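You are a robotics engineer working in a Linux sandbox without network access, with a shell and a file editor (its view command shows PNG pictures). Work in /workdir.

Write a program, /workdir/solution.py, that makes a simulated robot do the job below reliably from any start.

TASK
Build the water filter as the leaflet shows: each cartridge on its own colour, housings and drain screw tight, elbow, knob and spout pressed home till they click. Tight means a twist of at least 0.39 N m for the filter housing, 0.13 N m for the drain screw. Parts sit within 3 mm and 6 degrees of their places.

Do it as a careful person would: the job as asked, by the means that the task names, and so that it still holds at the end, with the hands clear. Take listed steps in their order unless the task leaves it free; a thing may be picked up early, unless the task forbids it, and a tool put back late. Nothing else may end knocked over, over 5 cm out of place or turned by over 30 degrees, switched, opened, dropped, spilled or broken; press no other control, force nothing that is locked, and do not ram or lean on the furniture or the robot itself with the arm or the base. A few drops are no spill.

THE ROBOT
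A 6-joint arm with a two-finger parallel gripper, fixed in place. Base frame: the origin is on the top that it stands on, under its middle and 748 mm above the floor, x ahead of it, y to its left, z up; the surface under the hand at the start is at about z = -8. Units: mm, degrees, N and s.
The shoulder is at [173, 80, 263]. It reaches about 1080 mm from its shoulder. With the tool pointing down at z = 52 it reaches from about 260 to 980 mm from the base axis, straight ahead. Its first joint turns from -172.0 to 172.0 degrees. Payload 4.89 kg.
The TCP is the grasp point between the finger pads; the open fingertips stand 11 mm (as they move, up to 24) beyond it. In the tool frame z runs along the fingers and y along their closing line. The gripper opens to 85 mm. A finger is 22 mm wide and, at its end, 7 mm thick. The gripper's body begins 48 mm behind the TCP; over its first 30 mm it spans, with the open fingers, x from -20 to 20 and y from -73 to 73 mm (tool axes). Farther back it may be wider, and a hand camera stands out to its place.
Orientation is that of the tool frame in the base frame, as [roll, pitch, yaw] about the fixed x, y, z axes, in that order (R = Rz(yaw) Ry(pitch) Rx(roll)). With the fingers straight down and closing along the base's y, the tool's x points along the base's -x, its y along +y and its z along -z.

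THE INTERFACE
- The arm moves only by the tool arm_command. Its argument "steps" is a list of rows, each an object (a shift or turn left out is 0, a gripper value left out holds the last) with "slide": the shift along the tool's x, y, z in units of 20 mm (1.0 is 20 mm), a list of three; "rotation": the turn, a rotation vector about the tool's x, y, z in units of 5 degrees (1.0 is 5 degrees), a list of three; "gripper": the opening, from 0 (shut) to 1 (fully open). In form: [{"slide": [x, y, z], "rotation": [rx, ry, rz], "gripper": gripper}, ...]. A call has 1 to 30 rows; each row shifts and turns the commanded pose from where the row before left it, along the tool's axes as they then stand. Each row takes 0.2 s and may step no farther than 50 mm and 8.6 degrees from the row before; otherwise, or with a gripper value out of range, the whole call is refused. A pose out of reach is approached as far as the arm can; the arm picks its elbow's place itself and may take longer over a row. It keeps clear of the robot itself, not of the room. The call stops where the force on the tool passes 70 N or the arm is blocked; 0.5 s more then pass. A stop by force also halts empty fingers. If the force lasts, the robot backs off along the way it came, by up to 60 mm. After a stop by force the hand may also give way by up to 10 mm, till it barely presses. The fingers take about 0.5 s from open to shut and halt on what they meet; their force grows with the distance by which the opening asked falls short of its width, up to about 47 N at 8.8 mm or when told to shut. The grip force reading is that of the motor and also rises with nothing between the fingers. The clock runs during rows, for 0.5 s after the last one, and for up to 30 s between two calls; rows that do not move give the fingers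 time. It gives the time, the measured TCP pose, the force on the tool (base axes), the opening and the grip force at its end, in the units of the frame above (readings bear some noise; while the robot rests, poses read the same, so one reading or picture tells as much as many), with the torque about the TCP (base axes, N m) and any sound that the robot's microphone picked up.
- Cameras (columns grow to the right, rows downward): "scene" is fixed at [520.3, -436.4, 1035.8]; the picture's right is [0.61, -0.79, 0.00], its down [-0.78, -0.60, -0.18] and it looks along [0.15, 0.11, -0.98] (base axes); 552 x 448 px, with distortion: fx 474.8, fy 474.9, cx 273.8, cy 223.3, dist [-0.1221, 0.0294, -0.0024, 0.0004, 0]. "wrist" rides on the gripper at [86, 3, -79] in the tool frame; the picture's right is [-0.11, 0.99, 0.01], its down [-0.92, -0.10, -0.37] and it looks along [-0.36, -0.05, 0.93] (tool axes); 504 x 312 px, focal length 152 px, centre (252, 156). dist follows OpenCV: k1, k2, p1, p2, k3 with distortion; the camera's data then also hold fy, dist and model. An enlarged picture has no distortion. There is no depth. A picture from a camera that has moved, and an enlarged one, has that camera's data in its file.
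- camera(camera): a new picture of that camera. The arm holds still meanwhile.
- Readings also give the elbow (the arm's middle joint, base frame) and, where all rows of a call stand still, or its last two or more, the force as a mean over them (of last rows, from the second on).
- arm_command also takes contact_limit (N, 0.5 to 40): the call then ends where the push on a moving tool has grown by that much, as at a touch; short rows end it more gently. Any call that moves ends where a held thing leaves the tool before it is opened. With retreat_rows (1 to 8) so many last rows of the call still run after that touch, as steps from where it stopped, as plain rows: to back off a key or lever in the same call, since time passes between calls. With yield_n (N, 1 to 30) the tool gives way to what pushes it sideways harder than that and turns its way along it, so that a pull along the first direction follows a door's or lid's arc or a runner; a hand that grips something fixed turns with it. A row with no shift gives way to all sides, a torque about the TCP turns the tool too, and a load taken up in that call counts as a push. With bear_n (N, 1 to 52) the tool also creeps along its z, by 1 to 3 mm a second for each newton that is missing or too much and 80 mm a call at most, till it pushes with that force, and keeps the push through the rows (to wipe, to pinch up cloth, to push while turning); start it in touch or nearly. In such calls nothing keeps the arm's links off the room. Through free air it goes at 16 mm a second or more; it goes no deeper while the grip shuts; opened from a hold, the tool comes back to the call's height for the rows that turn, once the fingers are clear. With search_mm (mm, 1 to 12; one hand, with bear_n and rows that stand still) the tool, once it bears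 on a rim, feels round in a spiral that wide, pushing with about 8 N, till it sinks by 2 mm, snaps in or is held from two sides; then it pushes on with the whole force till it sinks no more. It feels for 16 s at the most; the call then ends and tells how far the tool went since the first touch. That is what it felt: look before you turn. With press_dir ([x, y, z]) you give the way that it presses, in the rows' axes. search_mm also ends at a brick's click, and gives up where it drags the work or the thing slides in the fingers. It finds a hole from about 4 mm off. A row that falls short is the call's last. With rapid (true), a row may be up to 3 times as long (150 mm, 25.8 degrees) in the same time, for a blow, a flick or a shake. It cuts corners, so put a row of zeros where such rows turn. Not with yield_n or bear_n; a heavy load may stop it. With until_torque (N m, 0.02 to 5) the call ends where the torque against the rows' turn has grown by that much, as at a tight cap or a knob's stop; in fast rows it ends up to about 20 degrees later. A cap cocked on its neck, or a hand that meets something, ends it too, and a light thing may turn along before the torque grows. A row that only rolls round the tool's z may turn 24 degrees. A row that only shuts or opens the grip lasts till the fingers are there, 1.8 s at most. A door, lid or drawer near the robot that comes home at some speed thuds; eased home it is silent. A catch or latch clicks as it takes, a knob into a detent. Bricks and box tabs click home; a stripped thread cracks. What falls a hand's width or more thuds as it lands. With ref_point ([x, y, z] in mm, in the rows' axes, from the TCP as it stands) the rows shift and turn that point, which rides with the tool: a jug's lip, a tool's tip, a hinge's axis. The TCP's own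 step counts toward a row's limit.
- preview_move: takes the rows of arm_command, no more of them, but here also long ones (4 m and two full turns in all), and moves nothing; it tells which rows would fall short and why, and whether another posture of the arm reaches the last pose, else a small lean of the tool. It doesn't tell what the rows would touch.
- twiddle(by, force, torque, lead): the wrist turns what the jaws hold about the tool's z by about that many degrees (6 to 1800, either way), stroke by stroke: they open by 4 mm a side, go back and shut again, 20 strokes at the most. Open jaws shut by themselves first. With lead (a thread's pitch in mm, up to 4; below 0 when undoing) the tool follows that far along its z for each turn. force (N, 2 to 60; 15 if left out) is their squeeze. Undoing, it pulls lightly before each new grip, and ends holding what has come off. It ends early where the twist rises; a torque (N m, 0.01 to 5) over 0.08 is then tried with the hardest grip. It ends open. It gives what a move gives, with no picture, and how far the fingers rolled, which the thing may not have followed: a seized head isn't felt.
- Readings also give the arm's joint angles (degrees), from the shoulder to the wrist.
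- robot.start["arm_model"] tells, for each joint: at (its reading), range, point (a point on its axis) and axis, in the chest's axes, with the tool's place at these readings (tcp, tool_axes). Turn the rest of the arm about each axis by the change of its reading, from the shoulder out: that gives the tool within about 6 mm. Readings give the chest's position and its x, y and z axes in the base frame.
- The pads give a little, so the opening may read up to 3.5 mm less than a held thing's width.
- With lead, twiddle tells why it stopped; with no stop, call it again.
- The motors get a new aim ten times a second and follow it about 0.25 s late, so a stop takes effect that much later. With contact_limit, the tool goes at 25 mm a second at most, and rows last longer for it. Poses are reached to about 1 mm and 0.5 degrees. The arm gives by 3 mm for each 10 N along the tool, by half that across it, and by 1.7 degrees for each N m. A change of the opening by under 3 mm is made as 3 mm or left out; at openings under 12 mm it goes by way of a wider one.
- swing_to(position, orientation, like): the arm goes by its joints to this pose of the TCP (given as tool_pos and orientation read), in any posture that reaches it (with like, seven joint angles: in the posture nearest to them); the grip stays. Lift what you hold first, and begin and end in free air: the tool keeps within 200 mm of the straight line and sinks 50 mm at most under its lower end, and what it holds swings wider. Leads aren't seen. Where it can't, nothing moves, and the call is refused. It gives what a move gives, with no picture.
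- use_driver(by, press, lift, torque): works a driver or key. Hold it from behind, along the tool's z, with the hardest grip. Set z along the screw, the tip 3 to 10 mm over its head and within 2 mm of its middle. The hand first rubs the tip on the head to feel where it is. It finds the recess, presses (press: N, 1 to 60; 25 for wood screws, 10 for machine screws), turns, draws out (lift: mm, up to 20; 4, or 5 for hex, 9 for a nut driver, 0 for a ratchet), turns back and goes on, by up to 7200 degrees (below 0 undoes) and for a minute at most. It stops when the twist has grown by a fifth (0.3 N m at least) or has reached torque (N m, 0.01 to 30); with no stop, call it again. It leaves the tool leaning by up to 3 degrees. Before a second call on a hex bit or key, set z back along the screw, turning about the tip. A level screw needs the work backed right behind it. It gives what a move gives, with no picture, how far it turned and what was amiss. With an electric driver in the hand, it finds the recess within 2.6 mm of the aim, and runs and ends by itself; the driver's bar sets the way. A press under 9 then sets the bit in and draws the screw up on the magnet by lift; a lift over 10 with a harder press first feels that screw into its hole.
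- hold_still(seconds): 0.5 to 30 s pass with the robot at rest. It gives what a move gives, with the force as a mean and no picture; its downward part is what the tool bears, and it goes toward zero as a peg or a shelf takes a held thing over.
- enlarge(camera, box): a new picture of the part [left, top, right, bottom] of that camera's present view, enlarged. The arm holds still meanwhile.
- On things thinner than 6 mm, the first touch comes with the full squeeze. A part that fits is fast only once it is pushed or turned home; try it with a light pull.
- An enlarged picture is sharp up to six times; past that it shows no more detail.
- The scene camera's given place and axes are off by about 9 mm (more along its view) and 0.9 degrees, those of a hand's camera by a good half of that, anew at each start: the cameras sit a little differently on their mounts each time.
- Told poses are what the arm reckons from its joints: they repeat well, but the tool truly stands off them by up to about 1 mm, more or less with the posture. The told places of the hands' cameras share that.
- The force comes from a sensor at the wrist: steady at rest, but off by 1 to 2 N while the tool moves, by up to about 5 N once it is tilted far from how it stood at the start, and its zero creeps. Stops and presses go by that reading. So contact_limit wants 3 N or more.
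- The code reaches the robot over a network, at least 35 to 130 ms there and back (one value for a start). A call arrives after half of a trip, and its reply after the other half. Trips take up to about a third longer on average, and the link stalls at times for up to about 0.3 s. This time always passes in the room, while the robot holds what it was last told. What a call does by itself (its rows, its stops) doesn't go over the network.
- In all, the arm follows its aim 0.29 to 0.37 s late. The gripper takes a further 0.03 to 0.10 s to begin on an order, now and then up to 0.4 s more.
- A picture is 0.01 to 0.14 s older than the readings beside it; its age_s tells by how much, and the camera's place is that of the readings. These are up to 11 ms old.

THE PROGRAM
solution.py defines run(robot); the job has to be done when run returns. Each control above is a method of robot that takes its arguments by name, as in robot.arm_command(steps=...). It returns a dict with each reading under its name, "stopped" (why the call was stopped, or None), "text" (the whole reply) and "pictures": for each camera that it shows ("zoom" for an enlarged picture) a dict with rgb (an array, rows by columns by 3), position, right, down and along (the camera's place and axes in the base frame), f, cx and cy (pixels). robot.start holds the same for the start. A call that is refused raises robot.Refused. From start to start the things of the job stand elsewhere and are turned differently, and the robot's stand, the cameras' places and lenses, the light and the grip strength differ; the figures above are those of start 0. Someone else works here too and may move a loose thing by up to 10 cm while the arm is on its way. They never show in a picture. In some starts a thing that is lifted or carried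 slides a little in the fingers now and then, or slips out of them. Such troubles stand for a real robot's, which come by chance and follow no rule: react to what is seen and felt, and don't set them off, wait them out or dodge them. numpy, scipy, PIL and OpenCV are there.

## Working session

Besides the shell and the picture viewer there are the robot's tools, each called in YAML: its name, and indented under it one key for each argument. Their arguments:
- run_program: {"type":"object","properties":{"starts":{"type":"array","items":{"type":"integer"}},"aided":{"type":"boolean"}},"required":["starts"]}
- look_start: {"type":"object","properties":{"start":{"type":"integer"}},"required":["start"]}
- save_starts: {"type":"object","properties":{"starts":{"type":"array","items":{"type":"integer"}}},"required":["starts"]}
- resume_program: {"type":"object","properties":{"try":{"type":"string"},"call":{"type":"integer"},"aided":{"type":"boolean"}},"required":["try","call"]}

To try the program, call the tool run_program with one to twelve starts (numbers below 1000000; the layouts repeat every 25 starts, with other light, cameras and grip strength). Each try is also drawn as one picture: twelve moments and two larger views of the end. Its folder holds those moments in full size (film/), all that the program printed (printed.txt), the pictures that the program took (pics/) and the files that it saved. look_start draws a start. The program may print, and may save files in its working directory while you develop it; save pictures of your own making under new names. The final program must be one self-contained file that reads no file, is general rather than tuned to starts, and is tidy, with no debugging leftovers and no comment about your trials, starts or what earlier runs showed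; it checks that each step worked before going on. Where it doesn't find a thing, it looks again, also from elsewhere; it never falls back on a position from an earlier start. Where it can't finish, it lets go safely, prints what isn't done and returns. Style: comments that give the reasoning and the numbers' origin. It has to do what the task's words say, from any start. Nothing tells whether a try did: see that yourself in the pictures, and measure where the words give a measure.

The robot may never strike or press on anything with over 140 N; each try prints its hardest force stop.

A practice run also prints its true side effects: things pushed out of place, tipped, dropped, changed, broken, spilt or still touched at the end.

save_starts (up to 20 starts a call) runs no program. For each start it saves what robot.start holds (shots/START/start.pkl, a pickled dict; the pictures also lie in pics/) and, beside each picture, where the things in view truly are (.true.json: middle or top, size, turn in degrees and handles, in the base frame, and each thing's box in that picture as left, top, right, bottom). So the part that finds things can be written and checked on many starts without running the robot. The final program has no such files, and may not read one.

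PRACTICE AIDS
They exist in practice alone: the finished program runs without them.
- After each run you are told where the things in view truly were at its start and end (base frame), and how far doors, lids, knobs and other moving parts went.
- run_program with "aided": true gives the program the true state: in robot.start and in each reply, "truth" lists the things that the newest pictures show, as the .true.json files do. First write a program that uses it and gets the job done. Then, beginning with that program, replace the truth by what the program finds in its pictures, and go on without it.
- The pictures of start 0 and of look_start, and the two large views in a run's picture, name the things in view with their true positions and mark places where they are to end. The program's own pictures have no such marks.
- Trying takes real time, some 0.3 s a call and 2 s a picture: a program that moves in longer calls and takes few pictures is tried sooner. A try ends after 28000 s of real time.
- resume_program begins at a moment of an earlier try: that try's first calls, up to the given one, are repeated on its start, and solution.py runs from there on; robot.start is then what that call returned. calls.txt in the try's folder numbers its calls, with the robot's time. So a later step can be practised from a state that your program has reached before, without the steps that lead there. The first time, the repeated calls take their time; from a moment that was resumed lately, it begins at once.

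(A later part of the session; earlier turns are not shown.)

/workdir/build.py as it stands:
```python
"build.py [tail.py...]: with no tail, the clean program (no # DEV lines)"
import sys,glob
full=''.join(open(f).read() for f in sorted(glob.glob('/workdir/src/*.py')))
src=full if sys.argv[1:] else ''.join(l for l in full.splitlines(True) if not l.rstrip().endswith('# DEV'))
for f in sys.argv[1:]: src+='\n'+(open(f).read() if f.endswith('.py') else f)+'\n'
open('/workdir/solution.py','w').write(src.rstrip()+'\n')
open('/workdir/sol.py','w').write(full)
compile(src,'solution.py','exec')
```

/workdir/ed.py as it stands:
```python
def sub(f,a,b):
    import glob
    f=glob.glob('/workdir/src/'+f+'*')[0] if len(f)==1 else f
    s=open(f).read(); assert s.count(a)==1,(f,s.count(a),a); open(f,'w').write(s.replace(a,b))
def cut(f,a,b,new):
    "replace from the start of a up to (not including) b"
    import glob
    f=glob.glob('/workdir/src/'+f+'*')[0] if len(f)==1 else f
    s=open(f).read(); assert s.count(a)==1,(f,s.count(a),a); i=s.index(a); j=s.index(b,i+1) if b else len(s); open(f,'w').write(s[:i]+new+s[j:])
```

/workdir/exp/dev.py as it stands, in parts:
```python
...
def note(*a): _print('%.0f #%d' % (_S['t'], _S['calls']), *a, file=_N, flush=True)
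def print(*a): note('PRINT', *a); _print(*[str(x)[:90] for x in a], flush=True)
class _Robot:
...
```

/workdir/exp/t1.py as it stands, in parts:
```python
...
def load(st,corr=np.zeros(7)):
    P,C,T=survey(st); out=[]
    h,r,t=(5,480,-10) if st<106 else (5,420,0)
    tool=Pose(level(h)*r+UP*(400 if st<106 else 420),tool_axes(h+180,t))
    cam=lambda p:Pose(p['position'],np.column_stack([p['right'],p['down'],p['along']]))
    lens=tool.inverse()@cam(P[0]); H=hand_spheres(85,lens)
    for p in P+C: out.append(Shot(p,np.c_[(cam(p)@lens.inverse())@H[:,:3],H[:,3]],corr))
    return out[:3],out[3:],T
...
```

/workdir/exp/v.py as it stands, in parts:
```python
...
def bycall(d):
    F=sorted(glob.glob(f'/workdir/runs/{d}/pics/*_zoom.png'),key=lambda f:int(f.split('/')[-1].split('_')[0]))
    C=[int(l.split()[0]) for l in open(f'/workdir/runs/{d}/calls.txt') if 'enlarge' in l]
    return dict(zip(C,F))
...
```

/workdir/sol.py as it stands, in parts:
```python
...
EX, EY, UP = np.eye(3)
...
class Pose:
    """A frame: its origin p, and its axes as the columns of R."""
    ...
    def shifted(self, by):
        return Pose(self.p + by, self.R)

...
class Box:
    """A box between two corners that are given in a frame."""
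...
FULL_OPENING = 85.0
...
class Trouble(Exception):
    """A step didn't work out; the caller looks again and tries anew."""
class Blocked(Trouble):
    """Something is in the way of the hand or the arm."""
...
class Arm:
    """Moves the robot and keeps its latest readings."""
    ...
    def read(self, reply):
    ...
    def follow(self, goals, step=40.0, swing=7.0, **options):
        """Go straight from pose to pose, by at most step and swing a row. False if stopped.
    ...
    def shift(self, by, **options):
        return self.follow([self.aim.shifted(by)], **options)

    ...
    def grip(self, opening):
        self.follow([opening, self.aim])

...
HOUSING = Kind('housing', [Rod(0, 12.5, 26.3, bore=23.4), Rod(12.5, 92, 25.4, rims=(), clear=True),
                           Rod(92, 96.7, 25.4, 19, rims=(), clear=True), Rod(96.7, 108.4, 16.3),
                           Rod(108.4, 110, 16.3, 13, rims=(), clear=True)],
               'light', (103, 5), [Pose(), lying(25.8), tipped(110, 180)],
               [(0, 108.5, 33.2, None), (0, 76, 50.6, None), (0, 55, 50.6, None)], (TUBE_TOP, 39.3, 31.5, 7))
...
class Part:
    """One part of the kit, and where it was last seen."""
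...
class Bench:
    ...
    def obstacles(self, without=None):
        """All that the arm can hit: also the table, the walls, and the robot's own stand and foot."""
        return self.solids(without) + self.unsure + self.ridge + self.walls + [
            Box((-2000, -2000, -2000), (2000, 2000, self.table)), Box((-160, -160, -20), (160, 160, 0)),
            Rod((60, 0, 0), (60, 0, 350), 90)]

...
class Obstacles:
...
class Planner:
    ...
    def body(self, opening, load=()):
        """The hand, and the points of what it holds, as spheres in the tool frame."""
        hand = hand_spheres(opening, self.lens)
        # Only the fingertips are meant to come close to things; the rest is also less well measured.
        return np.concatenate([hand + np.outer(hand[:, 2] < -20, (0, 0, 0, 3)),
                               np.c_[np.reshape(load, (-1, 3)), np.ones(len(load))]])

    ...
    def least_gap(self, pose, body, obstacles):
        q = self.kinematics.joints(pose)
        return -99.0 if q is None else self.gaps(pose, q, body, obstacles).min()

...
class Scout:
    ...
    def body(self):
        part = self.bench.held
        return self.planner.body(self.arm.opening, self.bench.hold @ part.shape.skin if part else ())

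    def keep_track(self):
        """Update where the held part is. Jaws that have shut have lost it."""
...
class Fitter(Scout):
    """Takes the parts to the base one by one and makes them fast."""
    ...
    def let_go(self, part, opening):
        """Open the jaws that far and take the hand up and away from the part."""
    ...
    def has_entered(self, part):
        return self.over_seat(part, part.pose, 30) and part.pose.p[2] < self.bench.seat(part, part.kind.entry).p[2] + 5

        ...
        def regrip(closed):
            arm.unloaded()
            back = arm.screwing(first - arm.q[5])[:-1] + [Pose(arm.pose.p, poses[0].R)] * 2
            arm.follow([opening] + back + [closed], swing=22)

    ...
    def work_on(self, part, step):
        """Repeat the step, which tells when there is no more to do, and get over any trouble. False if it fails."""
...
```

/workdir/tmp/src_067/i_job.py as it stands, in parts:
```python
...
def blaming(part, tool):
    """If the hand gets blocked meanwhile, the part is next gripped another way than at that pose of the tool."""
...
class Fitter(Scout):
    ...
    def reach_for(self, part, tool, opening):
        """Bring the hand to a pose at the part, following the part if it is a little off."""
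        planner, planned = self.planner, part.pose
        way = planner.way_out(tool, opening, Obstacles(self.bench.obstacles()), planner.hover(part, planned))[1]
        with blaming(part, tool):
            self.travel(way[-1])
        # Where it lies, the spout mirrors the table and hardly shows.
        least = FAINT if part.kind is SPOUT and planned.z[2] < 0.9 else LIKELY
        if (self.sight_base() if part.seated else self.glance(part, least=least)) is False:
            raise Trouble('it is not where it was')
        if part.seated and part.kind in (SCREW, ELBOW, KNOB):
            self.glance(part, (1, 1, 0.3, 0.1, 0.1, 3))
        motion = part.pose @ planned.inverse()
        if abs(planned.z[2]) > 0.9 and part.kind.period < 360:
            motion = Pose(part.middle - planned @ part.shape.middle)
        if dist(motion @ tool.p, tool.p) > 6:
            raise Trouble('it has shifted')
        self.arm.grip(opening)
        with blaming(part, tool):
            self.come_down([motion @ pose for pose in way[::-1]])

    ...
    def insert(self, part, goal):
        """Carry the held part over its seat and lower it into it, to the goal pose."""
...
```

```bash
cd /workdir; sed -n 1,215p src/g_plan.py | grep -v "# DEV"; sed -n 1,46p src/h_scout.py | grep -v "# DEV"; grep -n "FULL_OPENING" src/[h-i]*.py
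```

```text
# --------------------------------------------------------------------------------------------------
# Planning: how to hold a part, where to look from, and how to get there without touching anything.
# --------------------------------------------------------------------------------------------------

ROOM = 12.0  # more room than this round the hand is no better
STRADDLE = 16.0  # the jaws come down this much wider than what they are to grip
RELEASE = 10.0  # and open by this much to let go
LIFT = 20.0  # a straight lift that frees a part from any hole that it stands in
CLUTTER = 110.0  # a loose thing that has been moved unseen may stand this high over the table
DETOUR = 20.0  # the cost of setting a part down to grip it anew; an easy move costs about 10

Move = collections.namedtuple('Move', 'cost grasp goal')
cost_of = operator.attrgetter('cost')


def slant(tool):
    """The cost of leaning the hand: an upright one grips deepest and sees best."""
    return (angle_between(tool.z, -UP) / 25) ** 2


class Obstacles:
    def __init__(self, solids):
        self.solids = solids
        self.middles = np.reshape([solid.middle for solid in solids], (-1, 3))
        self.reaches = np.reshape([solid.reach for solid in solids], (-1, 1))

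    def gaps(self, spheres):
        """How near the spheres come to each of the solids that are close by."""
        near = cdist(self.middles, spheres[:, :3]) < self.reaches + spheres[:, 3] + 2 * ROOM
        return [(solid.distance(spheres[row, :3]) - spheres[row, 3]).min()
                for solid, row in zip(self.solids, near) if row.any()]


class Grasp:
    """A pose of the tool on a part, and the part's width there."""

    def __init__(self, tool, part_pose, width, cost=0.0, straddle=STRADDLE):
        self.tool, self.width, self.cost = tool, width, cost
        self.hold = tool.inverse() @ part_pose
        self.opening = min(width + straddle, FULL_OPENING)


class Planner:
    def __init__(self, arm, camera, bench):
        self.arm, self.kinematics, self.lens, self.bench = arm, arm.kinematics, camera.lens, bench

    def body(self, opening, load=()):
        """The hand, and the points of what it holds, as spheres in the tool frame."""
        hand = hand_spheres(opening, self.lens)
        # Only the fingertips are meant to come close to things; the rest is also less well measured.
        return np.concatenate([hand + np.outer(hand[:, 2] < -20, (0, 0, 0, 3)),
                               np.c_[np.reshape(load, (-1, 3)), np.ones(len(load))]])

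    def gaps(self, pose, q, body, obstacles):
        """The gaps round hand and arm."""
        body = carried(pose, body)
        arm, links = self.kinematics.bulk(q)
        return np.array(obstacles.gaps(np.concatenate([body, arm + (0, 0, 0, 10)]))
                        + [(link.distance(body[:, :3]) - body[:, 3]).min() for link in links])

    def strain(self, pose, body, obstacles):
        """A cost for being near things and near the joints' limits; infinite where it can't be."""
        q = self.kinematics.joints(pose)
        if q is None:
            return np.inf
        gaps = self.gaps(pose, q, body, obstacles)
        if gaps.min() < 0.5:
            return np.inf
        spare = np.minimum(q - self.kinematics.low, self.kinematics.high - q)
        # With the elbow bent by under 22 degrees, the arm is within 12 mm of its full reach.
        return (np.sum(np.maximum(ROOM / gaps - 1, 0)) + np.sum(np.maximum(20 - spare, 0) ** 2) / 30
                + 1.5 * max(22 - q[2], 0) + abs(q[5]) / 120)

    def height(self, pose, body):
        return (body[:, :3] @ pose.R[2] - body[:, 3]).min() + pose.p[2] - self.bench.table

    def lifted(self, pose, by):
        """The pose that much higher, and drawn in as far as the arm's reach then asks."""
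        for inward in np.r_[0, np.geomspace(3, 300, 30)]:
            higher = pose.shifted(by * UP - inward * level(heading(pose.p)))
            if self.kinematics.joints(higher) is not None:
                return higher
        return pose

    def rise(self, pose, body, height, back=0.0, spacing=15.0):
        """Poses that lead back along the fingers and then up, till all of the body is that high."""
        way = [pose.shifted(-by * pose.z) for by in np.arange(0, back + 1, spacing)]
        climb = height - self.height(way[-1], body)
        count = int(np.ceil(climb / spacing - 0.1))
        return way + [self.lifted(way[-1], climb * (k + 1) / count) for k in range(count)]

    def way_out(self, pose, opening, obstacles, height):
        """The cost and the poses of the better way for the open hand to go from the pose, or to come."""
        body, best = self.body(opening), (np.inf, None)
        for back in (0.0, 45.0):
            worst, way = 0.0, self.rise(pose, body, height, back)
            for at in way:
                worst = max(worst, back / 45 + self.strain(at, body, obstacles))
                if worst >= best[0]:
                    break
            if worst < best[0] or not back:
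                best = worst, way
        return best if best[0] < np.inf and all(map(self.arm.can_reach, (pose, best[1][-1]))) else (np.inf, best[1])

    def climb(self, pose, body, height, radii):
        """Poses that lead up till all of the body is that high, and to between those distances from the robot."""
        leg, out = self.rise(pose, body, height, spacing=30), level(heading(pose.p))
        short = max(radii[0] - np.hypot(*pose.p[:2]), 0)
        leg = [at.shifted(np.clip(30 * (k - 1), 0, short) * out) for k, at in enumerate(leg)]
        while np.hypot(*leg[-1].p[:2]) > radii[1]:
            leg.append(leg[-1].shifted(-30 * out))
        return leg

    def route(self, start, goal, body, obstacles):
        """Poses that lead up, across by the joints, and down to the goal, and whether each is tight."""
        best = (-17, None)
        heights = ([0] if dist(start.p[:2], goal.p[:2]) < 100 else []) + [CLUTTER + 30, 190, 250, 330]
        # Close by a wall, the hand has to draw in before it can turn; close by the robot, it has to make outward.
        for radii, height in itertools.product(((0, np.inf), (0, 750), (500, 750), (500, 600)), heights):
            up, down = self.climb(start, body, height, radii), self.climb(goal, body, height, radii)[::-1]
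            first, last = (self.kinematics.joints(pose) for pose in (up[-1], down[0]))
            first = self.arm.q if first is None else first
            if not self.arm.can_reach(down[0]):
                continue
            over = [self.kinematics.chain(q)[1] for q in np.linspace(first, last, 21)]
            rows = sum(max(dist(a.p, b.p) / 36, a.angle_to(b) / 6.3) for a, b in zip(over, over[1:]))
            over = [self.kinematics.chain(q)[1] for q in np.linspace(first, last, int(rows) + 2)[1:-1]]
            over = [self.lifted(pose, max(height - self.height(pose, body), 0)) for pose in over]
            # The arm lags and cuts corners on its way across, so it needs more room there.
            way = [(pose, self.least_gap(pose, body, obstacles) - need)
                   for leg, need in ((up[1:] + up[1:][-1:], 1), (over, 18), (down[:1] + down, 1)) for pose in leg]
            least = min(spare for _, spare in way)
            if least > best[0] and self.arm.gets_along([pose for pose, _ in way]):
                best = least, [(pose, spare < 0) for pose, spare in way + way[-1:]]
            if best[0] >= 0:
                break
        if best[1] is None:
            raise Blocked('no free way there')
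        return best[1]

    def least_gap(self, pose, body, obstacles):
        q = self.kinematics.joints(pose)
        return -99.0 if q is None else self.gaps(pose, q, body, obstacles).min()

    def viewpoint(self, points, body, part, earlier, distance):
        """A pose that shows the points, which may be the part's, from another side than the earlier eyes; or None."""
        target, options = points.mean(axis=0), []
        points = points[::len(points) // 40 + 1]
        # These sight lines (in the tool frame) pass the open fingers and lie well inside the picture.
        sights = unit([(-0.3, 0, 1), (0.1, 0, 1), (-0.2, 0.55, 1), (-0.2, -0.55, 1)])
        for azimuth, tilt, sight, far in itertools.product(range(0, 360, 30), range(-45, 46, 15), sights, (1, 1.4)):
            axes = tool_axes(heading(self.arm.pose.y) + azimuth, tilt)
            eye = target - far * distance * axes @ sight
            pose = Pose(eye - axes @ self.lens.p, axes)
            q = self.kinematics.joints(pose)
            if q is not None:
                alike = sum(max(45 - angle_between(eye - target, other - target), 0) for other in earlier)
                flat = max(angle_between(eye - target, UP) - 30, 0)
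                options.append((np.abs(q - self.arm.q).max() / 10 + alike / 2 + flat / 3 + 5 * far, eye, pose))
        solids, obstacles = self.bench.solids(part), Obstacles(self.bench.obstacles(self.bench.held))
        best = (np.inf, None)
        for cost, eye, pose in sorted(options, key=lambda option: option[0]):
            if cost < best[0] and self.height(pose, body) > CLUTTER:
                cost += 30 * hidden(points, eye, solids).mean()
                if cost < best[0] and self.least_gap(pose, body, obstacles) > 20 and self.arm.can_reach(pose):
                    best = cost, pose
        return best[1]

    def grasps(self, part, pose, grips):
        """Every way to grip the part at that pose with the jaws level."""
        skews, asides, straddles = (0,), (0,), (STRADDLE,)
        if pose is part.cramped:
            # Then the jaws may turn the part as they shut, take it with the pads' edges, and come down close by it.
            skews, asides, straddles = (0, -15, 15, -30, 30), (0, -6, 6), (STRADDLE, 6)
        for (rank, (x, z, width, closing)), twin, skew in itertools.product(enumerate(grips), part.twins(pose), skews):
            width, point = width * part.scale, twin @ (part.scale * np.array([x, 0, z]))
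            twin, floor = twin.turned(turn(UP * skew), point), self.bench.floor_at(point)
            first = heading(twin.R.T @ cross(UP, twin.z))
            lines = [level(first + angle) for angle in range(0, 360, 15)] if closing is None else [closing, -closing]
            for line, tilt, aside in itertools.product(lines @ twin.R.T, range(-60, 61, 10), asides):
                if abs(line[2]) < (0.2 if closing is None else 0.39):
                    axes = tool_axes(heading(line) + 90, tilt)
                    tip = point + axes @ (aside, 0, GRIP_DEPTH * part.scale)
                    # The lower corner of a tilted pad has to stay off what the part lies on.
                    raised = max(floor + 1.1 + PAD_WIDTH / 2 * abs(axes[2, 0]) - tip[2], 0)
                    tool = Pose(tip + raised * UP - tip_length(width) * axes[:, 2], axes)
                    failures = sum(tool.angle_to(other) < 25 for other in part.failed_grasps)
                    # The camera has to see the spout's foot to bring it to its port, and then its hook to turn it true.
                    blind = part.kind is SPOUT and tool.x @ twin.x * (-1 if part.seated else 1) > 0.45
                    # The jaws set a round part square between them.
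                    square = swing_onto(twin.z, twin.z - (twin.z @ tool.y) * tool.y * (closing is None))
                    shaky = abs(skew) + 2 * abs(aside) + 2 * raised ** 2 * (part.kind is RING)
                    cost = 2 * rank + slant(tool) + 6 * failures + 15 * blind + shaky
                    for straddle in straddles:
                        yield Grasp(tool, twin.turned(square, point), width, cost + STRADDLE - straddle, straddle)

    def picks(self, part, pose, grasps, others):
        """Those of the grasps that the hand can get to among the other solids, the best first."""
        around, including = Obstacles(others), Obstacles(others + part.solids(pose))
        queue = [(grasp.cost, number, 0, grasp) for number, grasp in enumerate(grasps)
                 if self.kinematics.joints(grasp.tool.shifted(LIFT * UP)) is not None]
        # Each further check can only add to a grasp's cost, so it is made only for the best so far.
        heapq.heapify(queue)
        while queue and queue[0][0] < np.inf:
            _, number, checks, grasp = heapq.heappop(queue)
            if checks == 0:
                grasp.cost += self.strain(grasp.tool, self.body(grasp.width), around) / 2
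            elif checks == 1:
                grasp.cost += self.way_out(grasp.tool, grasp.opening, including, self.hover(part, pose))[0]
            else:
                yield grasp
                continue
            heapq.heappush(queue, (grasp.cost, number, checks + 1, grasp))
# --------------------------------------------------------------------------------------------------
# Looking round: the robot moves its camera to find the base and the parts.
# --------------------------------------------------------------------------------------------------

# Views of the whole bench as heading from the base's, distance and tilt: two of the near half and
# two of the far one. They are taken from above the leaflets, which stand 290 mm high.
OVERVIEWS = [(28, 450, 0), (9, 740, -15), (-16, 770, -20), (-22, 450, 0)]
OVERVIEW_HEIGHT = 420.0
# The share of a part's outline that a close view has to show: of one that is half hidden or mirrors
# the table, of one that is where it was, and of one that is sought, as lookalikes match a good half.
FAINT, LIKELY, CERTAIN = 0.28, 0.4, 0.57


class Scout:
    def __init__(self, robot):
        self.arm = Arm(robot)
        self.camera, self.bench = Camera(self.arm), Bench()
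        self.planner = Planner(self.arm, self.camera, self.bench)

    def body(self):
        part = self.bench.held
        return self.planner.body(self.arm.opening, self.bench.hold @ part.shape.skin if part else ())

    def keep_track(self):
        """Update where the held part is. Jaws that have shut have lost it."""
        bench = self.bench
        if bench.held:
            bench.held.pose = self.arm.pose @ bench.hold
            if self.arm.opening < 2:
                bench.held = None
                raise Trouble('it has slipped out of the jaws')
            if 'left the tool' in str(self.arm.stopped):
                raise Trouble('it is slipping')

    def travel(self, goal):
        arm, bench = self.arm, self.bench
        arm.unloaded()
        way = self.planner.route(arm.pose, goal, self.body(), Obstacles(bench.obstacles(bench.held)))
        # A tight stretch is taken slowly, ready to stop at a touch.
        for tight, stretch in itertools.groupby(way, key=lambda step: step[1]):
            arm.follow([pose for pose, _ in stretch], **({'contact_limit': 12} if tight else {}))
            self.keep_track()
            if arm.stopped:
                raise Blocked(arm.stopped)

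src/i_job.py:196:        arm.grip(min(opening, FULL_OPENING))
src/i_job.py:204:        arm.follow(way[1:] + [FULL_OPENING], **({'contact_limit': 12} if cost == np.inf else {}))
src/i_job.py:435:        if arm.opening < FULL_OPENING - 3 or isinstance(trouble, Blocked):
```

```bash
cd /workdir && python3 - <<'EOF'
from ed import *
sub('h', '''    def travel(self, goal):
        arm, bench = self.arm, self.bench
''', '''    def roomy(self, pose):
        """Whether the hand has room there with its jaws wide open, which is how they hide the least."""
        return self.planner.least_gap(pose, self.planner.body(FULL_OPENING), Obstacles(self.bench.obstacles())) > 2

    def travel(self, goal):
        arm, bench = self.arm, self.bench
''')
sub('h', '''                raise Blocked(arm.stopped)
''', '''                raise Blocked(arm.stopped)
        if not bench.held and arm.opening < FULL_OPENING - 3 and self.roomy(goal):
            arm.grip(FULL_OPENING)
''')
sub('i', '''        with blaming(part, tool):
            self.travel(way[-1])
''', '''        if not self.roomy(way[-1]):
            self.arm.grip(min(opening, self.arm.opening))
        with blaming(part, tool):
            self.travel(way[-1])
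''')
sub('i', '''        arm.follow(way[1:] + [FULL_OPENING], **({'contact_limit': 12} if cost == np.inf else {}))
''', '''        way = way[1:] + ([FULL_OPENING] if self.roomy(way[-1]) else [])
        arm.follow(way, **({'contact_limit': 12} if cost == np.inf else {}))
''')
EOF
grep -n "def screw_down" -A48 src/i_job.py; grep -n "class Part" -A22 src/*.py | cut -d- -f2- | cut -c1-140; python3 - <<'EOF'
import sys, json, itertools; sys.path.insert(0,'exp')
from v import bycall
M=bycall('067_start315')
L=[l.split() for l in open('runs/067_start315/calls.txt') if l[0].isdigit()]
L=[l for l in L if 330<float(l[1])<1100 and l[3]!='preview_move']
out=[]
for k,g in itertools.groupby(L,key=lambda l:l[3]):
    g=list(g); s=f'a{len(g)}'
    if k=='enlarge': 
        j=json.load(open(M[int(g[0][0])].replace('.png','.json'))); s=f'#{g[0][0]}@{float(g[0][1]):.0f}'+str([round(x) for x in j['position']]).replace(' ','')
    out.append(s)
print(' '.join(out))
EOF
```

```text
334:    def screw_down(self, part):
335-        """Turn the part down its thread stroke by stroke, and tighten it."""
336-        arm, bench, kind = self.arm, self.bench, part.kind
337-        pitch, twist = THREADS[kind]
338-        _, height, width, _ = kind.grips[0]
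339-        width, opening = width * part.scale, width * part.scale + 8
340-        lowest = bench.on_base(part.at, kind.home + height - GRIP_DEPTH) + tip_length(width) * UP
341-        poses = self.planner.rolls(lowest, opening, Obstacles(bench.obstacles(part)))
342-        stroke = 5 * (len(poses) - 1)
343-        note('  stroke', stroke)  # DEV
344-        if stroke < 15:
345-            raise Trouble('no room to turn it')
346-        self.reach_for(part, poses[0].shifted(part.scale * (kind.rest - kind.home) * UP), opening)
347-        first, idle = arm.q[5], arm.torque[2]
348-
349-        def regrip(closed):
350-            arm.unloaded()
351-            back = arm.screwing(first - arm.q[5])[:-1] + [Pose(arm.pose.p, poses[0].R)] * 2
352-            arm.follow([opening] + back + [closed], swing=22)
353-
354-        # A light grip slips at the thread's end, before the base turns or the thread strips.
355-        light, needed, turned = width - 1.8, 360 * part.scale * (kind.rest - kind.home) / pitch, 0.0
356-        arm.grip(light)
357-        # On the part even this grip presses with some 15 N.
358-        if arm.squeeze < 3:
359-            raise Trouble('the jaws missed it')
360-        for _ in range(int(2 * needed / stroke) + 3):
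361-            advance = min(pitch * stroke / 360, arm.pose.p[2] - lowest[2])
362-            if kind is HOUSING and turned + stroke > 0.7 * needed:
363-                # Near the end the hand goes slowly, and leans with 5 N so that the base doesn't turn along.
364-                arm.shift(-(advance + 1.5) * UP)
365-                arm.follow(arm.screwing(stroke) + [arm.screwing(stroke, -1.5)[-1]], swing=5, until_torque=twist / 3)
366-            else:
367-                arm.follow(arm.screwing(stroke, advance), swing=15, until_torque=twist / 3)
368-            turned += arm.q[5] - first
369-            note('  turned %.0f' % turned, arm.pose.p - lowest, arm.force, arm.torque[2], arm.opening, arm.squeeze, arm.stopped and arm.stopped[:40]) if kind is HOUSING or arm.stopped or turned % 360 < stroke else 0  # DEV
370-            if arm.stopped or arm.torque[2] > idle + twist / 3:
371-                regrip(0)
372-                part.fast = self.tighten(twist, idle, min(0.7 * stroke, 30))
373-                if part.fast:
374-                    break
375-            regrip(light)
376-        self.let_go(part, opening)
377-
378-    def tighten(self, twist, idle, room):
379-        """Turn on in small steps, by room at most, till the twist that is read between them is that far over idle."""
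380-        arm = self.arm
381-        # The base is loose. Leaning on the part with 70 N for each N m holds it; the arm gives 3 mm for 10 N,
382-        # and more where it reaches far.
src/e_search.py:25:class Part:
26-    """One part of the kit, and where it was last seen."""
27-
28-    def __init__(self, kind, scale, pose=None):
29-        self.kind, self.scale, self.pose = kind, scale, pose
30-        self.shape = Shape(kind.rods, scale)
31-        self.jutting = self.shape.skin[(self.shape.skin[:, 0] > 12 * scale) & (kind.period == 360)]
32-        self.failed_grasps = []
33-        self.cramped = None  # a pose of it in which no plain grasp will do
34-        self.at, self.facing = None, 0.0  # its place on the base, and its heading there
35-        self.under = None  # the part that goes into that place before it
36-        # Whether it is in that place, won't lift out of it, and has clicked or is tight.
37-        self.seated = self.stuck = self.fast = False
38-        self.proud = np.inf  # how far it stands above where it is when home
39-        self.tamps = 0  # how often it has been pushed down since it was last gripped
40-
41-    @property
42-    def middle(self):
43-        return self.pose @ self.shape.middle
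44-
45-    def solids(self, pose=None):
46-        return [rod.placed(pose or self.pose) for rod in self.shape.rods]
47-
a1 #504@332[312,-221,202] a4 #509@339[311,-222,161] a2 #513@344[521,-154,321] a8 #525@359[522,-155,248] a1 #578@366[397,35,142] a9 #592@383[412,35,232] a1 #596@387[605,-14,224] a1 #600@390[506,-127,301] a1 #604@393[404,136,273] a1 #608@396[652,57,278] a1 #612@400[482,-2,224] a1 #617@403[366,123,218] a1 #660@412[334,34,223] a4 #666@421[333,33,135] a2 #671@428[373,-401,154] a4 #679@438[444,-512,232] a1 #683@440[424,-327,215] a1 #687@445[437,-280,278] a1 #691@448[276,-549,279] a1 #695@451[563,-535,268] a1 #699@456[413,-552,224] a1 #703@459[417,-333,225] a1 #709@465[329,-325,124] a4 #714@473[329,-326,39] a2 #718@481[713,-335,359] a8 #730@496[713,-333,312] a2 #735@505[772,-378,282] a21 #758@566[768,-381,282] a4 #780@583[474,-119,224] a4 #786@592[474,-119,136] a7 #804@605[451,-233,224] a1 #809@608[450,-10,220] a1 #815@612[481,-123,326] a1 #820@615[438,-287,281] a1 #824@619[402,68,256] a1 #828@624[501,-106,249] a1 #832@626[506,-233,221] a1 #836@658[505,-234,220] a1 #840@660[450,-9,222] a1 #845@667[360,-127,143] a4 #851@676[357,-128,55] a6 #860@686[373,-122,232] a1 #865@690[568,-170,224] a4 #873@704[475,-120,225] a4 #879@713[474,-119,134] a3 #887@724[556,-203,214] a1 #894@726[555,-202,225] a10 #908@744[549,-200,204] a2 #914@753[712,-314,281] a1 #916@754[711,-314,281] a1 #919@756[705,-312,282] a20 #940@822[702,-312,282] a2 #971@835[285,-228,230] a4 #977@843[285,-229,138] a2 #983@851[480,-138,238] a8 #998@868[480,-138,208] a2 #1003@876[640,-248,282] a20 #1024@937[632,-252,282] a2 #1030@947[739,-528,151] a4 #1035@957[738,-529,44] a3 #1043@970[341,-343,68] a4 #1049@980[360,-366,220] a1 #1052@984[419,-556,211] a1 #1057@988[405,-454,234] a4 #1062@998[405,-455,127] a2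 #1066@1006[436,-281,79] a6 #1075@1014[437,-282,123] a1 #1079@1019[541,-354,200] a35
```

```bash
cd /workdir && python3 exp/v.py 067_start315 578 780 786 845 851 879; sed -n 781,804p runs/067_start315/calls.txt | grep -v preview | tr '\n' ';'; sed -n 579,592p runs/067_start315/calls.txt | grep -v preview | tr '\n' ';'; grep -n "def lift" -A20 src/i_job.py
```

```text
781 583.3 s enlarge;782 584.7 s arm_command;783 588.8 s arm_command;784 590.1 s arm_command;785 591.5 s arm_command;786 591.5 s enlarge;787 591.6 s enlarge;788 592.5 s arm_command;789 594.0 s arm_command;790 595.1 s arm_command;791 596.9 s arm_command;793 599.2 s arm_command;802 601.6 s arm_command;803 604.8 s arm_command;804 604.8 s enlarge;579 366.0 s enlarge;580 367.4 s arm_command;581 371.6 s arm_command;582 372.9 s arm_command;583 374.6 s arm_command;584 376.1 s arm_command;585 377.3 s arm_command;586 378.6 s arm_command;588 381.0 s arm_command;591 382.9 s arm_command;592 382.9 s enlarge;85:    def lift(self, by):
86-        """Lift the held part free. No part weighs over 2 N, so a harder pull means that it is caught."""
87-        arm, part, start = self.arm, self.bench.held, self.arm.pose
88-        arm.shift(by * UP, contact_limit=6 if self.has_entered(part) else 12)
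89-        self.keep_track()
90-        # The rack is loose and weighs only 4 N, but it hangs far to one side.
91-        laden = (part.kind in (TUBE, SPOUT) and arm.force[2] < arm.zero - 2.2
92-                 and dist(arm.torque, arm.zero_torque) > 0.14)
93-        note('  weight %.1f %.2f' % (arm.zero - arm.force[2], dist(arm.torque, arm.zero_torque)))  # DEV
94-        if laden:
95-            arm.follow([start], step=3, contact_limit=12)
96-        if laden or arm.stopped and dist(arm.pose.p, start.p) < by - LIFT / 2:
97-            note('  lift', arm.pose.p - start.p, arm.force, arm.stopped)  # DEV
98-            part.stuck = part.kind in THREADS and self.has_entered(part)
99-            part.failed_grasps.append(start)
100-            arm.bear(1)
101-            self.keep_track()
102-            self.bench.held = None
103-            raise Trouble("it doesn't come up")
104-
105-    def carry(self, *poses, **options):
```

View /workdir/tmp/m1.png

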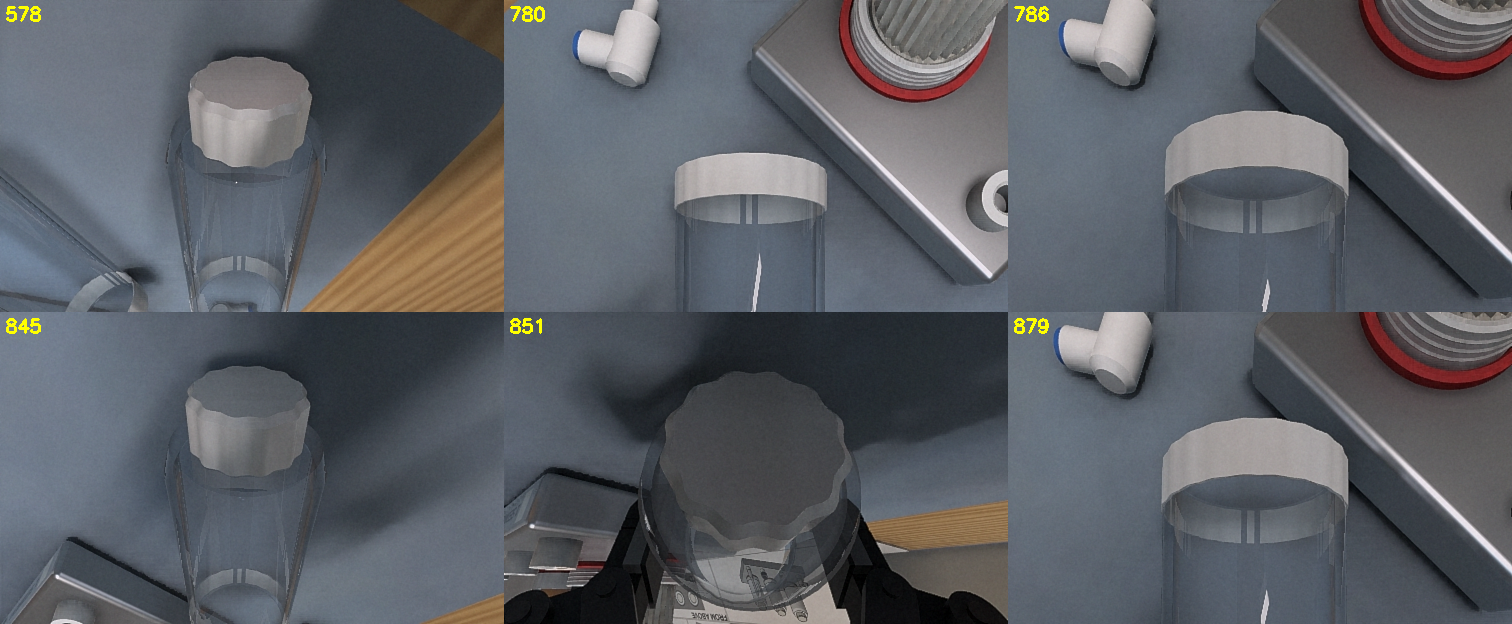

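```bash
cd /workdir && grep -n "gripped\|PART\|tamped" runs/068_start315/notes.txt | cut -c1-90 | tr '\n' ';'; echo; awk '/down|tamped|turned|tight|press|bear/' runs/068_start315/notes.txt | grep -E "[ \[-](3[5-9]|[4-9][0-9])\.[0-9]?\]" | cut -c1-150 | head -20; grep -i "force stop\|70" runs/068_start315/printed.txt
```

```text
17:34 #74 PART 0 seal ring 76.0;20:78 #81   gripped 6.1 6.0 [ 1.2  0.1 -1.1] 86.4;34:93 #97 PART 1 seal ring 0.0;37:108 #104   gripped 6.1 6.0 [ 0.1 -0.4  0.4] 87.0;51:123 #120 PART 2 seal ring -76.0;54:138 #127   gripped 6.1 6.0 [0.4 0.1 0.2] 86.9;68:153 #145 PART 3 core tube 76.0;79:171 #161   gripped 14.4 14.2 [ 0.2 -0.7 -0.5] 88.9;95:194 #184 PART 4 core tube 0.0;103:206 #192   gripped 14.4 14.2 [ 1.   0.1 -0.5] 88.8;115:223 #207 PART 5 core tube -76.0;124:234 #215   gripped 14.1 14.2 [ 0.7 -0.9 -0.6] 88.7;136:252 #255 PART 6 orange cartridge 76.0;143:268 #331   gripped 41.9 41.9 [0.7 0.9 1. ] 88.6;155:289 #379 PART 7 black cartridge 0.0;162:307 #439   gripped 42.9 41.9 [0.4 0.7 0.1] 88.0;174:327 #466 PART 8 white cartridge -76.0;181:341 #502   gripped 42.2 41.9 [ 0.5 -0.1 -0.1] 87.7;193:362 #546 PART 9 housing 76.0;200:377 #577   gripped 59.2 58.9 [ 0.  -1.1 -0.6] 87.6;224:472 #622 PART 10 housing 0.0;233:498 #649   gripped 59.2 58.9 [ 1.1 -1.1  4.2] 88.5;264:650 #722 PART 11 housing -76.0;271:671 #748   gripped 58.9 58.9 [ 3.5 -0.4  2.6] 86.8;296:765 #794 PART 12 drain screw -38.0;299:784 #803   gripped 22.7 23.0 [ 0.1 -1.1 -1.6] 88.8;309:824 #831   gripped 22.7 23.0 [2.2 1.  3.4] 88.6;347:1091 #971 PART 13 elbow -100.0;350:1107 #999   gripped 34.6 33.1 [ 1.1 -2.3 -0.7] 87.1;367:1148 #1103   gripped 17.9 18.8 [ 1.7 -2.1  1.1] 88.5;384:1182 #1137   gripped 33.9 33.1 [ 3.2  2.  -0.6] 88.6;405:1215 #1166 PART 14 knob 38.0;408:1230 #1173   gripped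 28.2 28.7 [ 1.  -1.2 -0.5] 89.0;429:1265 #1201 PART 15 spout 100.0;432:1278 #1209   gripped 9.9 9.9 [ 1.  -1.6 -0.6] 89.1;450:1325 #1247   gripped 9.9 9.9 [ 0.1 -1.1  0.5] 88.9;
1208 #1161   press 10 [ 517.4 -220.    88.1] [-1.7 -0.3  9.8] 
1209 #1162   press 25 [ 517.  -219.8   87.3] [-2.9  2.3 21.9] snap
1258 #1196   press 10 [ 628.9 -335.1   80.2] [ 0.8 -0.6  8.3] 
1259 #1197   press 25 [ 628.4 -335.1   79.1] [-2.1  1.5 23. ] snap
```

```bash
cd /workdir && cat > exp/p73.py <<'EOF'
np.set_printoptions(precision=2, suppress=True, linewidth=200)
def run(robot):
    arm = Arm.__new__(Arm); arm.robot = robot; arm.heard, arm.zero, arm.zero_torque = '', 0.0, np.zeros(3)
    arm.read(robot.start); arm.aim = arm.pose
    show = lambda tag: print(tag, arm.pose.p, arm.force, arm.torque, arm.opening, arm.q, str(arm.stopped)[:150])
    show('gripped')
    for _ in range(3):
        arm.shift(20 * UP, contact_limit=12); show('lift')
EOF
python3 build.py exp/p73.py; sed -n 350,404p runs/068_start315/notes.txt | cut -c1-150
```

```text
1107 #999   gripped 34.6 33.1 [ 1.1 -2.3 -0.7] 87.1
1107 #1000   match elbow 1 0.82 [ 0.5 -1.8  0.1] 0.7 TRUE[-0.7  1.6 -0. ] tilt 90
1109 #1001   weight 1.2 0.15
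1116 #1005   in hand 0.76 0.83 aside 1.0 [-0.2  0.1 -0.2] [-0.9 -2.3  0.4] TRUE[0.9 0.3 0.4] tilt 1 TRUE[0.8 0.5 0.5] tilt 1
1116 #1006   base 0.54 [-0.6  0.6 -0. ] 0.40 [ 631.3 -271.8   -7.9]
1116 #1007   guide 0.33 [0.  0.4 0. ]
1120 #1010   over [ 0.7  0.2 13.1] 3.9
1122 #1011   down [0.3 0.4 1.3] [3.1 1.6 4. ] False
1126 #1014   match elbow 1 0.82 [ 0.8  0.7 -1.1] 3.0 TRUE[ 1.   1.5 -0.9] tilt 0
1126 #1014   sits [-8.7 -7.2 -1.1] lean 3.0 yaw -119.5
1126 #1015   base 0.60 [-0.4  0.2 -0. ] 1.02 [ 630.9 -271.2   -7.9]
1132 #1023   match elbow 2 0.88 [ 0.5  0.  -1.2] 0.3 TRUE[ 0.5  0.6 -0.9] tilt 0
1132 #1023   sits [-9.5 -6.4 -1.2] lean 0.3 yaw -120.3
1132 #1025   base 0.58 [0.5 0.3 0. ] 0.07 [ 631.4 -270.9   -7.9]
1132 #1025   sits [-9.3 -6.  -1.2] lean 0.3 yaw -120.3
1132 #1096   plan az 194 tilt -10 -> az 255 tilt -10 cost 5 37 [ 517.4 -219.4   26.5]
1141 #1099   match elbow 1 0.89 [0.2 0.3 0. ] 0.0 TRUE[ 0.3  0.3 -0.9] tilt 0
1148 #1103   gripped 17.9 18.8 [ 1.7 -2.1  1.1] 88.5
1148 #1104   match elbow 1 0.78 [0.3 0.4 0.1] 0.0 TRUE[-0. -0. -1.] tilt 0
1150 #1105   weight 1.4 0.04
1155 #1109   in hand 0.80 0.79 aside 0.2 [ 0.2 -0.  -0.3] [-0.2 -0.5 -0. ] TRUE[ 0.3  0.5 -0.2] tilt 0 TRUE[ 0.3  0.7 -0.5] tilt 0
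1155 #1110   base 0.64 [0.2 0.1 0. ] 0.09 [ 631.6 -270.8   -7.9]
1155 #1111   guide 0.79 [-0.   0.4  0. ]
1158 #1114   over [-0.3  0.3 12.9] 0.5
1160 #1115   down [0.2 0.5 0.9] [ 1.1 -0.6  0.2] False
1164 #1118   match elbow 1 0.86 [ 0.3  0.  -1.5] 0.2 TRUE[-0.2  0.8 -0.6] tilt 0
1164 #1118   sits [-3.1 -5.8 -1.5] lean 0.2 yaw -61.7
1164 #1119   base 0.57 [-0.2 -0.5  0. ] 0.09 [ 631.5 -270.9   -7.9]
1169 #1127   match elbow 2 0.86 [ 0.5  0.2 -0.8] 0.3 TRUE[-0.4  1.4 -1.3] tilt 0
1169 #1127   sits [-3.4 -6.3 -0.8] lean 0.3 yaw -62.0
1169 #1128   base 0.61 [ 0.4 -0.6  0. ] 0.06 [ 631.9 -271.5   -7.9]
1169 #1128   sits [-2.7 -6.2 -0.8] lean 0.3 yaw -62.0
1169 #1130   plan az 162 tilt -10 -> az 224 tilt -10 cost 2 7 [ 517.7 -220.2   26.5]
1175 #1133   match elbow 1 0.85 [ 0.1 -0.1 -0. ] 0.0 TRUE[-0.6  1.5 -1.3] tilt 0
1182 #1137   gripped 33.9 33.1 [ 3.2  2.  -0.6] 88.6
1182 #1138   match elbow 1 0.82 [-0.2 -0.5 -0. ] 0.3 TRUE[-0.4  2.  -0.2] tilt 0
1184 #1139   weight 1.8 0.07
1189 #1143   in hand 0.80 0.82 aside 0.7 [-0.5 -0.5  0.3] [ 0.  -0.4 -0.2] TRUE[-1.3  1.4 -0.5] tilt 0 TRUE[-2.1  1.3 -0.4] tilt 0
1189 #1144   base 0.62 [-0.4  0.1  0. ] 0.04 [ 631.5 -271.4   -7.9]
1189 #1145   guide 0.78 [0.  0.5 0. ]
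1192 #1148   over [ 0.  -0.1 12.7] 0.8
1194 #1149   down [ 0.  -0.2  1.3] [ 2.  -0.7  0.3] False
1197 #1152   match elbow 1 0.85 [ 0.1  0.1 -1.2] 0.0 TRUE[-1.9  1.2 -0.8] tilt 0
1197 #1152   sits [-0.  -0.2 -1.2] lean 0.0 yaw -0.8
1197 #1152   sits [-0.  -0.2 -1.2] lean 0.0 yaw -0.8
1197 #1152   proud 1.1
1199 #1155   base 0.66 [-0.  -0.5  0. ] 0.01 [ 631.5 -271.4   -7.9]
1199 #1156   match elbow 1 0.86 [-0.2  0.  -0.2] 0.0 TRUE[-1.6  1.8 -1.9] tilt 0
1208 #1161   press 10 [ 517.4 -220.    88.1] [-1.7 -0.3  9.8] 
1209 #1162     HEARD snap
1209 #1162   press 25 [ 517.  -219.8   87.3] [-2.9  2.3 21.9] snap
1212 #1164   slow way out
1215 #1166   match elbow 1 0.86 [ 0.4  0.5 -0.3] 0.7 TRUE[-2.2  1.3 -0.5] tilt 0
1215 #1166   sits [ 0.1 -0.7 -0.3] lean 0.7 yaw -1.1
1215 #1166   proud -0.3
```

resume_program:
  try: "067_start315"
  call: 785

```text
start 315: the program ran to its end; ended at 595 s after 3 calls; force stops 0; side effects: wf housing0 is still touched; picture: runs/073_start315/film.png
truly, at the start (base frame, mm): filter base middle [635.0, -273.0, 16.0], turned -46.0 degrees; seal ring middle [444.0, -308.0, 6.0], turned 165.0 degrees; core tube middle [710.0, -586.0, 51.0], turned 65.0 degrees; sediment cartridge middle [345.0, -295.0, 39.0], turned 86.0 degrees; seal ring middle [515.0, -376.0, 6.0], turned 134.0 degrees; core tube middle [766.0, -539.0, 51.0], turned 145.0 degrees; carbon cartridge middle [431.0, 78.0, 39.0], turned -84.0 degrees; seal ring middle [582.0, -435.0, 6.0], turned 168.0 degrees; core tube middle [822.0, -493.0, 51.0], turned 105.0 degrees; resin cartridge middle [390.0, -69.0, 39.0], turned 38.0 degrees; filter housing middle [470.0, -123.0, 21.0], turned 179.0 degrees; filter housing middle [293.0, -213.0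, 21.0], turned -102.0 degrees; filter housing middle [499.0, -10.0, 21.0], turned 153.0 degrees; inlet elbow middle [606.0, -66.0, 0.0], turned -107.0 degrees; drain screw middle [823.0, -614.0, 2.0], turned 43.0 degrees; flow knob middle [516.0, -512.0, 7.0], turned -69.0 degrees
truly, at the end (base frame, mm): filter base middle [635.0, -274.0, 16.0], turned -46.0 degrees; seal ring middle [594.0, -192.0, 25.0], turned -180.0 degrees; core tube middle [655.0, -255.0, 78.0], turned 80.0 degrees; sediment cartridge middle [593.0, -192.0, 83.0], turned 123.0 degrees; seal ring middle [654.0, -254.0, 25.0], turned 133.0 degrees; carbon cartridge middle [655.0, -255.0, 83.0], turned -99.0 degrees; seal ring middle [717.0, -318.0, 25.0], turned -178.0 degrees; core tube middle [593.0, -191.0, 78.0], turned 121.0 degrees; resin cartridge middle [716.0, -319.0, 83.0], turned 39.0 degrees; filter housing middle [470.0, -123.0, 61.0], turned 43.0 degrees; filter housing middle [293.0, -213.0, 21.0], turned -102.0 degrees; filter housing middle [716.0, -318.0, 92.0], turned -171.0 degrees; inlet elbow middle [606.0, -66.0, 0.0], turned -107.0 degrees; drain screw middle [823.0, -614.0, 2.0], turned 43.0 degrees; flow knob middle [516.0, -512.0, 7.0], turned -69.0 degrees; filter spout middle [880.0, -418.0, 71.0], turned 85.0 degrees
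gripped [ 441.4 -123.7   30.8] [-2.  -1.2  7.5] [0.22 0.37 0.09] 58.9 [-53.1  42.4 156.6 218.6  66.3 132.1] False
lift [ 441.2 -123.7   30.9] [ 0.7 -1.3 -0.3] [0.14 0.11 0.07] 58.9 [-53.2  42.4 156.6 218.6  66.3 132. ] stopped in row 1: the force on the tool changed by as much as was asked; the commanded pose now lies on the row's line, as far along as the tool got
lift [ 441.4 -123.3   50.5] [ 0.7 -1.  -1.5] [0.1  0.06 0.03] 58.9 [-53.1  35.9 157.4 212.9  66.4 132.1] False
lift [ 441.5 -123.6   70.8] [ 1.5 -1.3 -1.3] [0.15 0.2  0.05] 58.9 [-53.1  28.8 157.9 206.3  66.4 132.1] False
```

```bash
cd /workdir && python3 - <<'EOF'
from ed import *
sub('i', '''        arm.shift(by * UP, contact_limit=6 if self.has_entered(part) else 12)
        self.keep_track()
''', '''        goal, limit = arm.aim.shifted(by * UP), 6 if self.has_entered(part) else 12
        # The grip may have pressed the part down, and the end of that push stops the arm too.
        if not arm.follow([goal], contact_limit=limit):
            self.keep_track()
            arm.follow([goal], contact_limit=limit)
        self.keep_track()
''')
sub('i', '''        if arm.squeeze < 3:
            raise Trouble('the jaws missed it')
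        for _ in''', '''        if arm.squeeze < 3 or part.spun:
            self.catch_thread(part, lowest, width, opening)
            regrip(light)
        for _ in''')
sub('i', '''            regrip(light)
        self.let_go(part, opening)

''', '''            regrip(light)
        part.spun = not part.fast
        self.let_go(part, opening)

    def catch_thread(self, part, lowest, width, opening):
        """Let go askew, a part can slip past its thread and spin freely. Lifted to where that begins, it is caught."""
        arm, way = self.arm, part.scale * (part.kind.rest - part.kind.home) + 5
        arm.grip(opening)
        arm.shift((lowest - arm.aim.p) * UP, step=2, contact_limit=5)
        arm.grip(0)
        if abs(arm.opening - width) > 3.5:
            raise Trouble('the jaws missed it')
        for by in (way, -way):
            arm.shift(by * UP, step=2, contact_limit=5)
            note('  catch', arm.pose.p - lowest, arm.force, bool(arm.stopped))  # DEV

''')
sub('e', '''        self.proud = np.inf''', '''        self.spun = False  # whether it has been turned and turned without getting tight
        self.proud = np.inf''')
EOF
cat > exp/p74.py <<'EOF'
def run(robot):
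    "from 067_start314 call 573: rebuild the state by hand, then let the job code deal with the sunk housing"
    robot = _Robot(robot)
    start = dict(robot.start); start.update(robot.camera(camera='wrist'))
    start['arm_model'] = _pk.load(open('/workdir/shots/14/start.pkl', 'rb'))['arm_model']
    robot.start = start
    f = Fitter(robot); b = f.bench
    L = _pk.load(open('/workdir/runs/068_start314/log.pkl', 'rb')); x = L['states'][-1]
    P = lambda p: p and Pose(*p); B = lambda v: v and Box(-v[2], v[2], Pose(v[0], v[1]))
    f.camera.lens = f.planner.lens = Pose(*L['lens']); f.camera.correction = L['cal'][3]
    b.base, b.scale, b.table, b.white, b.walls, b.rack, b.boards = P(x['base']), x['scale'], x['table'], x['white'], [B(v) for v in x['walls']], B(x['rack']), [B(v) for v in x['boards']]
    b.centre = b.base.p
    for name, pose, at, facing, seated, fast in x['parts']:
        if name == 'housing' and at[0] >= 0:
            p = Part(HOUSING, b.scale, P(pose)); p.at, p.seated, p.fast = at, True, at[0] > 0; b.parts.append(p)
    part = [p for p in b.parts if not p.fast][0]
    f.let_go(part, f.arm.opening)
    print(f.work_on(part, f.install), part.fast, part.proud)
EOF
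python3 build.py exp/dev.py exp/p74.py; ls shots | head -30 | tr '\n' ' '
```

```text
0 1 10 11 12 13 14 15 16 17 18 19 2 20 21 22 23 24 25 26 27 3 4 5 50 6 7 75 8 9 
```

resume_program:
  try: "067_start314"
  call: 581

```text
start 314: the program ran to its end; ended at 693 s after 39 calls; force stops 0; side effects: none; picture: runs/074_start314/film.png
truly, at the start (base frame, mm): filter base middle [668.0, -235.0, 18.0], turned -36.0 degrees; seal ring middle [535.0, -318.0, 8.0], turned 139.0 degrees; core tube middle [857.0, -510.0, 53.0], turned -8.0 degrees; sediment cartridge middle [715.0, -97.0, 41.0], turned 113.0 degrees; seal ring middle [608.0, -364.0, 8.0], turned -54.0 degrees; core tube middle [919.0, -470.0, 53.0], turned -150.0 degrees; carbon cartridge middle [484.0, -386.0, 41.0], turned -39.0 degrees; seal ring middle [667.0, -414.0, 8.0], turned -43.0 degrees; core tube middle [980.0, -430.0, 53.0], turned 137.0 degrees; resin cartridge middle [473.0, -156.0, 41.0], turned 29.0 degrees; filter housing middle [331.0, -204.0, 22.0], turned -143.0 degrees; filter housing middle [396.0, -82.0, 23.0], turned 93.0 degrees; filter housing middle [531.0, 39.0, 23.0], turned 55.0 degrees; inlet elbow middle [870.0, -223.0, 1.0], turned -56.0 degrees; drain screw middle [618.0, -457.0, 6.0], turned 151.0 degrees; flow knob middle [712.0, -533.0, 7.0], turned 143.0 degrees
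truly, at the end (base frame, mm): filter base middle [668.0, -236.0, 18.0], turned -36.0 degrees; seal ring middle [612.0, -161.0, 27.0], turned 153.0 degrees; sediment cartridge middle [611.0, -162.0, 85.0], turned 103.0 degrees; seal ring middle [756.0, -266.0, 27.0], turned -53.0 degrees; carbon cartridge middle [684.0, -213.0, 85.0], turned -17.0 degrees; seal ring middle [684.0, -214.0, 27.0], turned -34.0 degrees; core tube middle [612.0, -162.0, 80.0], turned 136.0 degrees; resin cartridge middle [757.0, -266.0, 85.0], turned 42.0 degrees; filter housing middle [331.0, -204.0, 22.0], turned -143.0 degrees; filter housing middle [684.0, -214.0, 94.0], turned -118.0 degrees; filter housing middle [756.0, -266.0, 94.0], turned -12.0 degrees; inlet elbow middle [870.0, -223.0, 1.0], turned -56.0 degrees; drain screw middle [618.0, -457.0, 6.0], turned 151.0 degrees; flow knob middle [712.0, -533.0, 7.0], turned 143.0 degrees; filter spout middle [1047.0, -361.0, 73.0], turned 78.0 degrees; seal rest middle [602.0, -366.0, -1.0], turned -35.0 degrees
True True 1.3364868004702544
```

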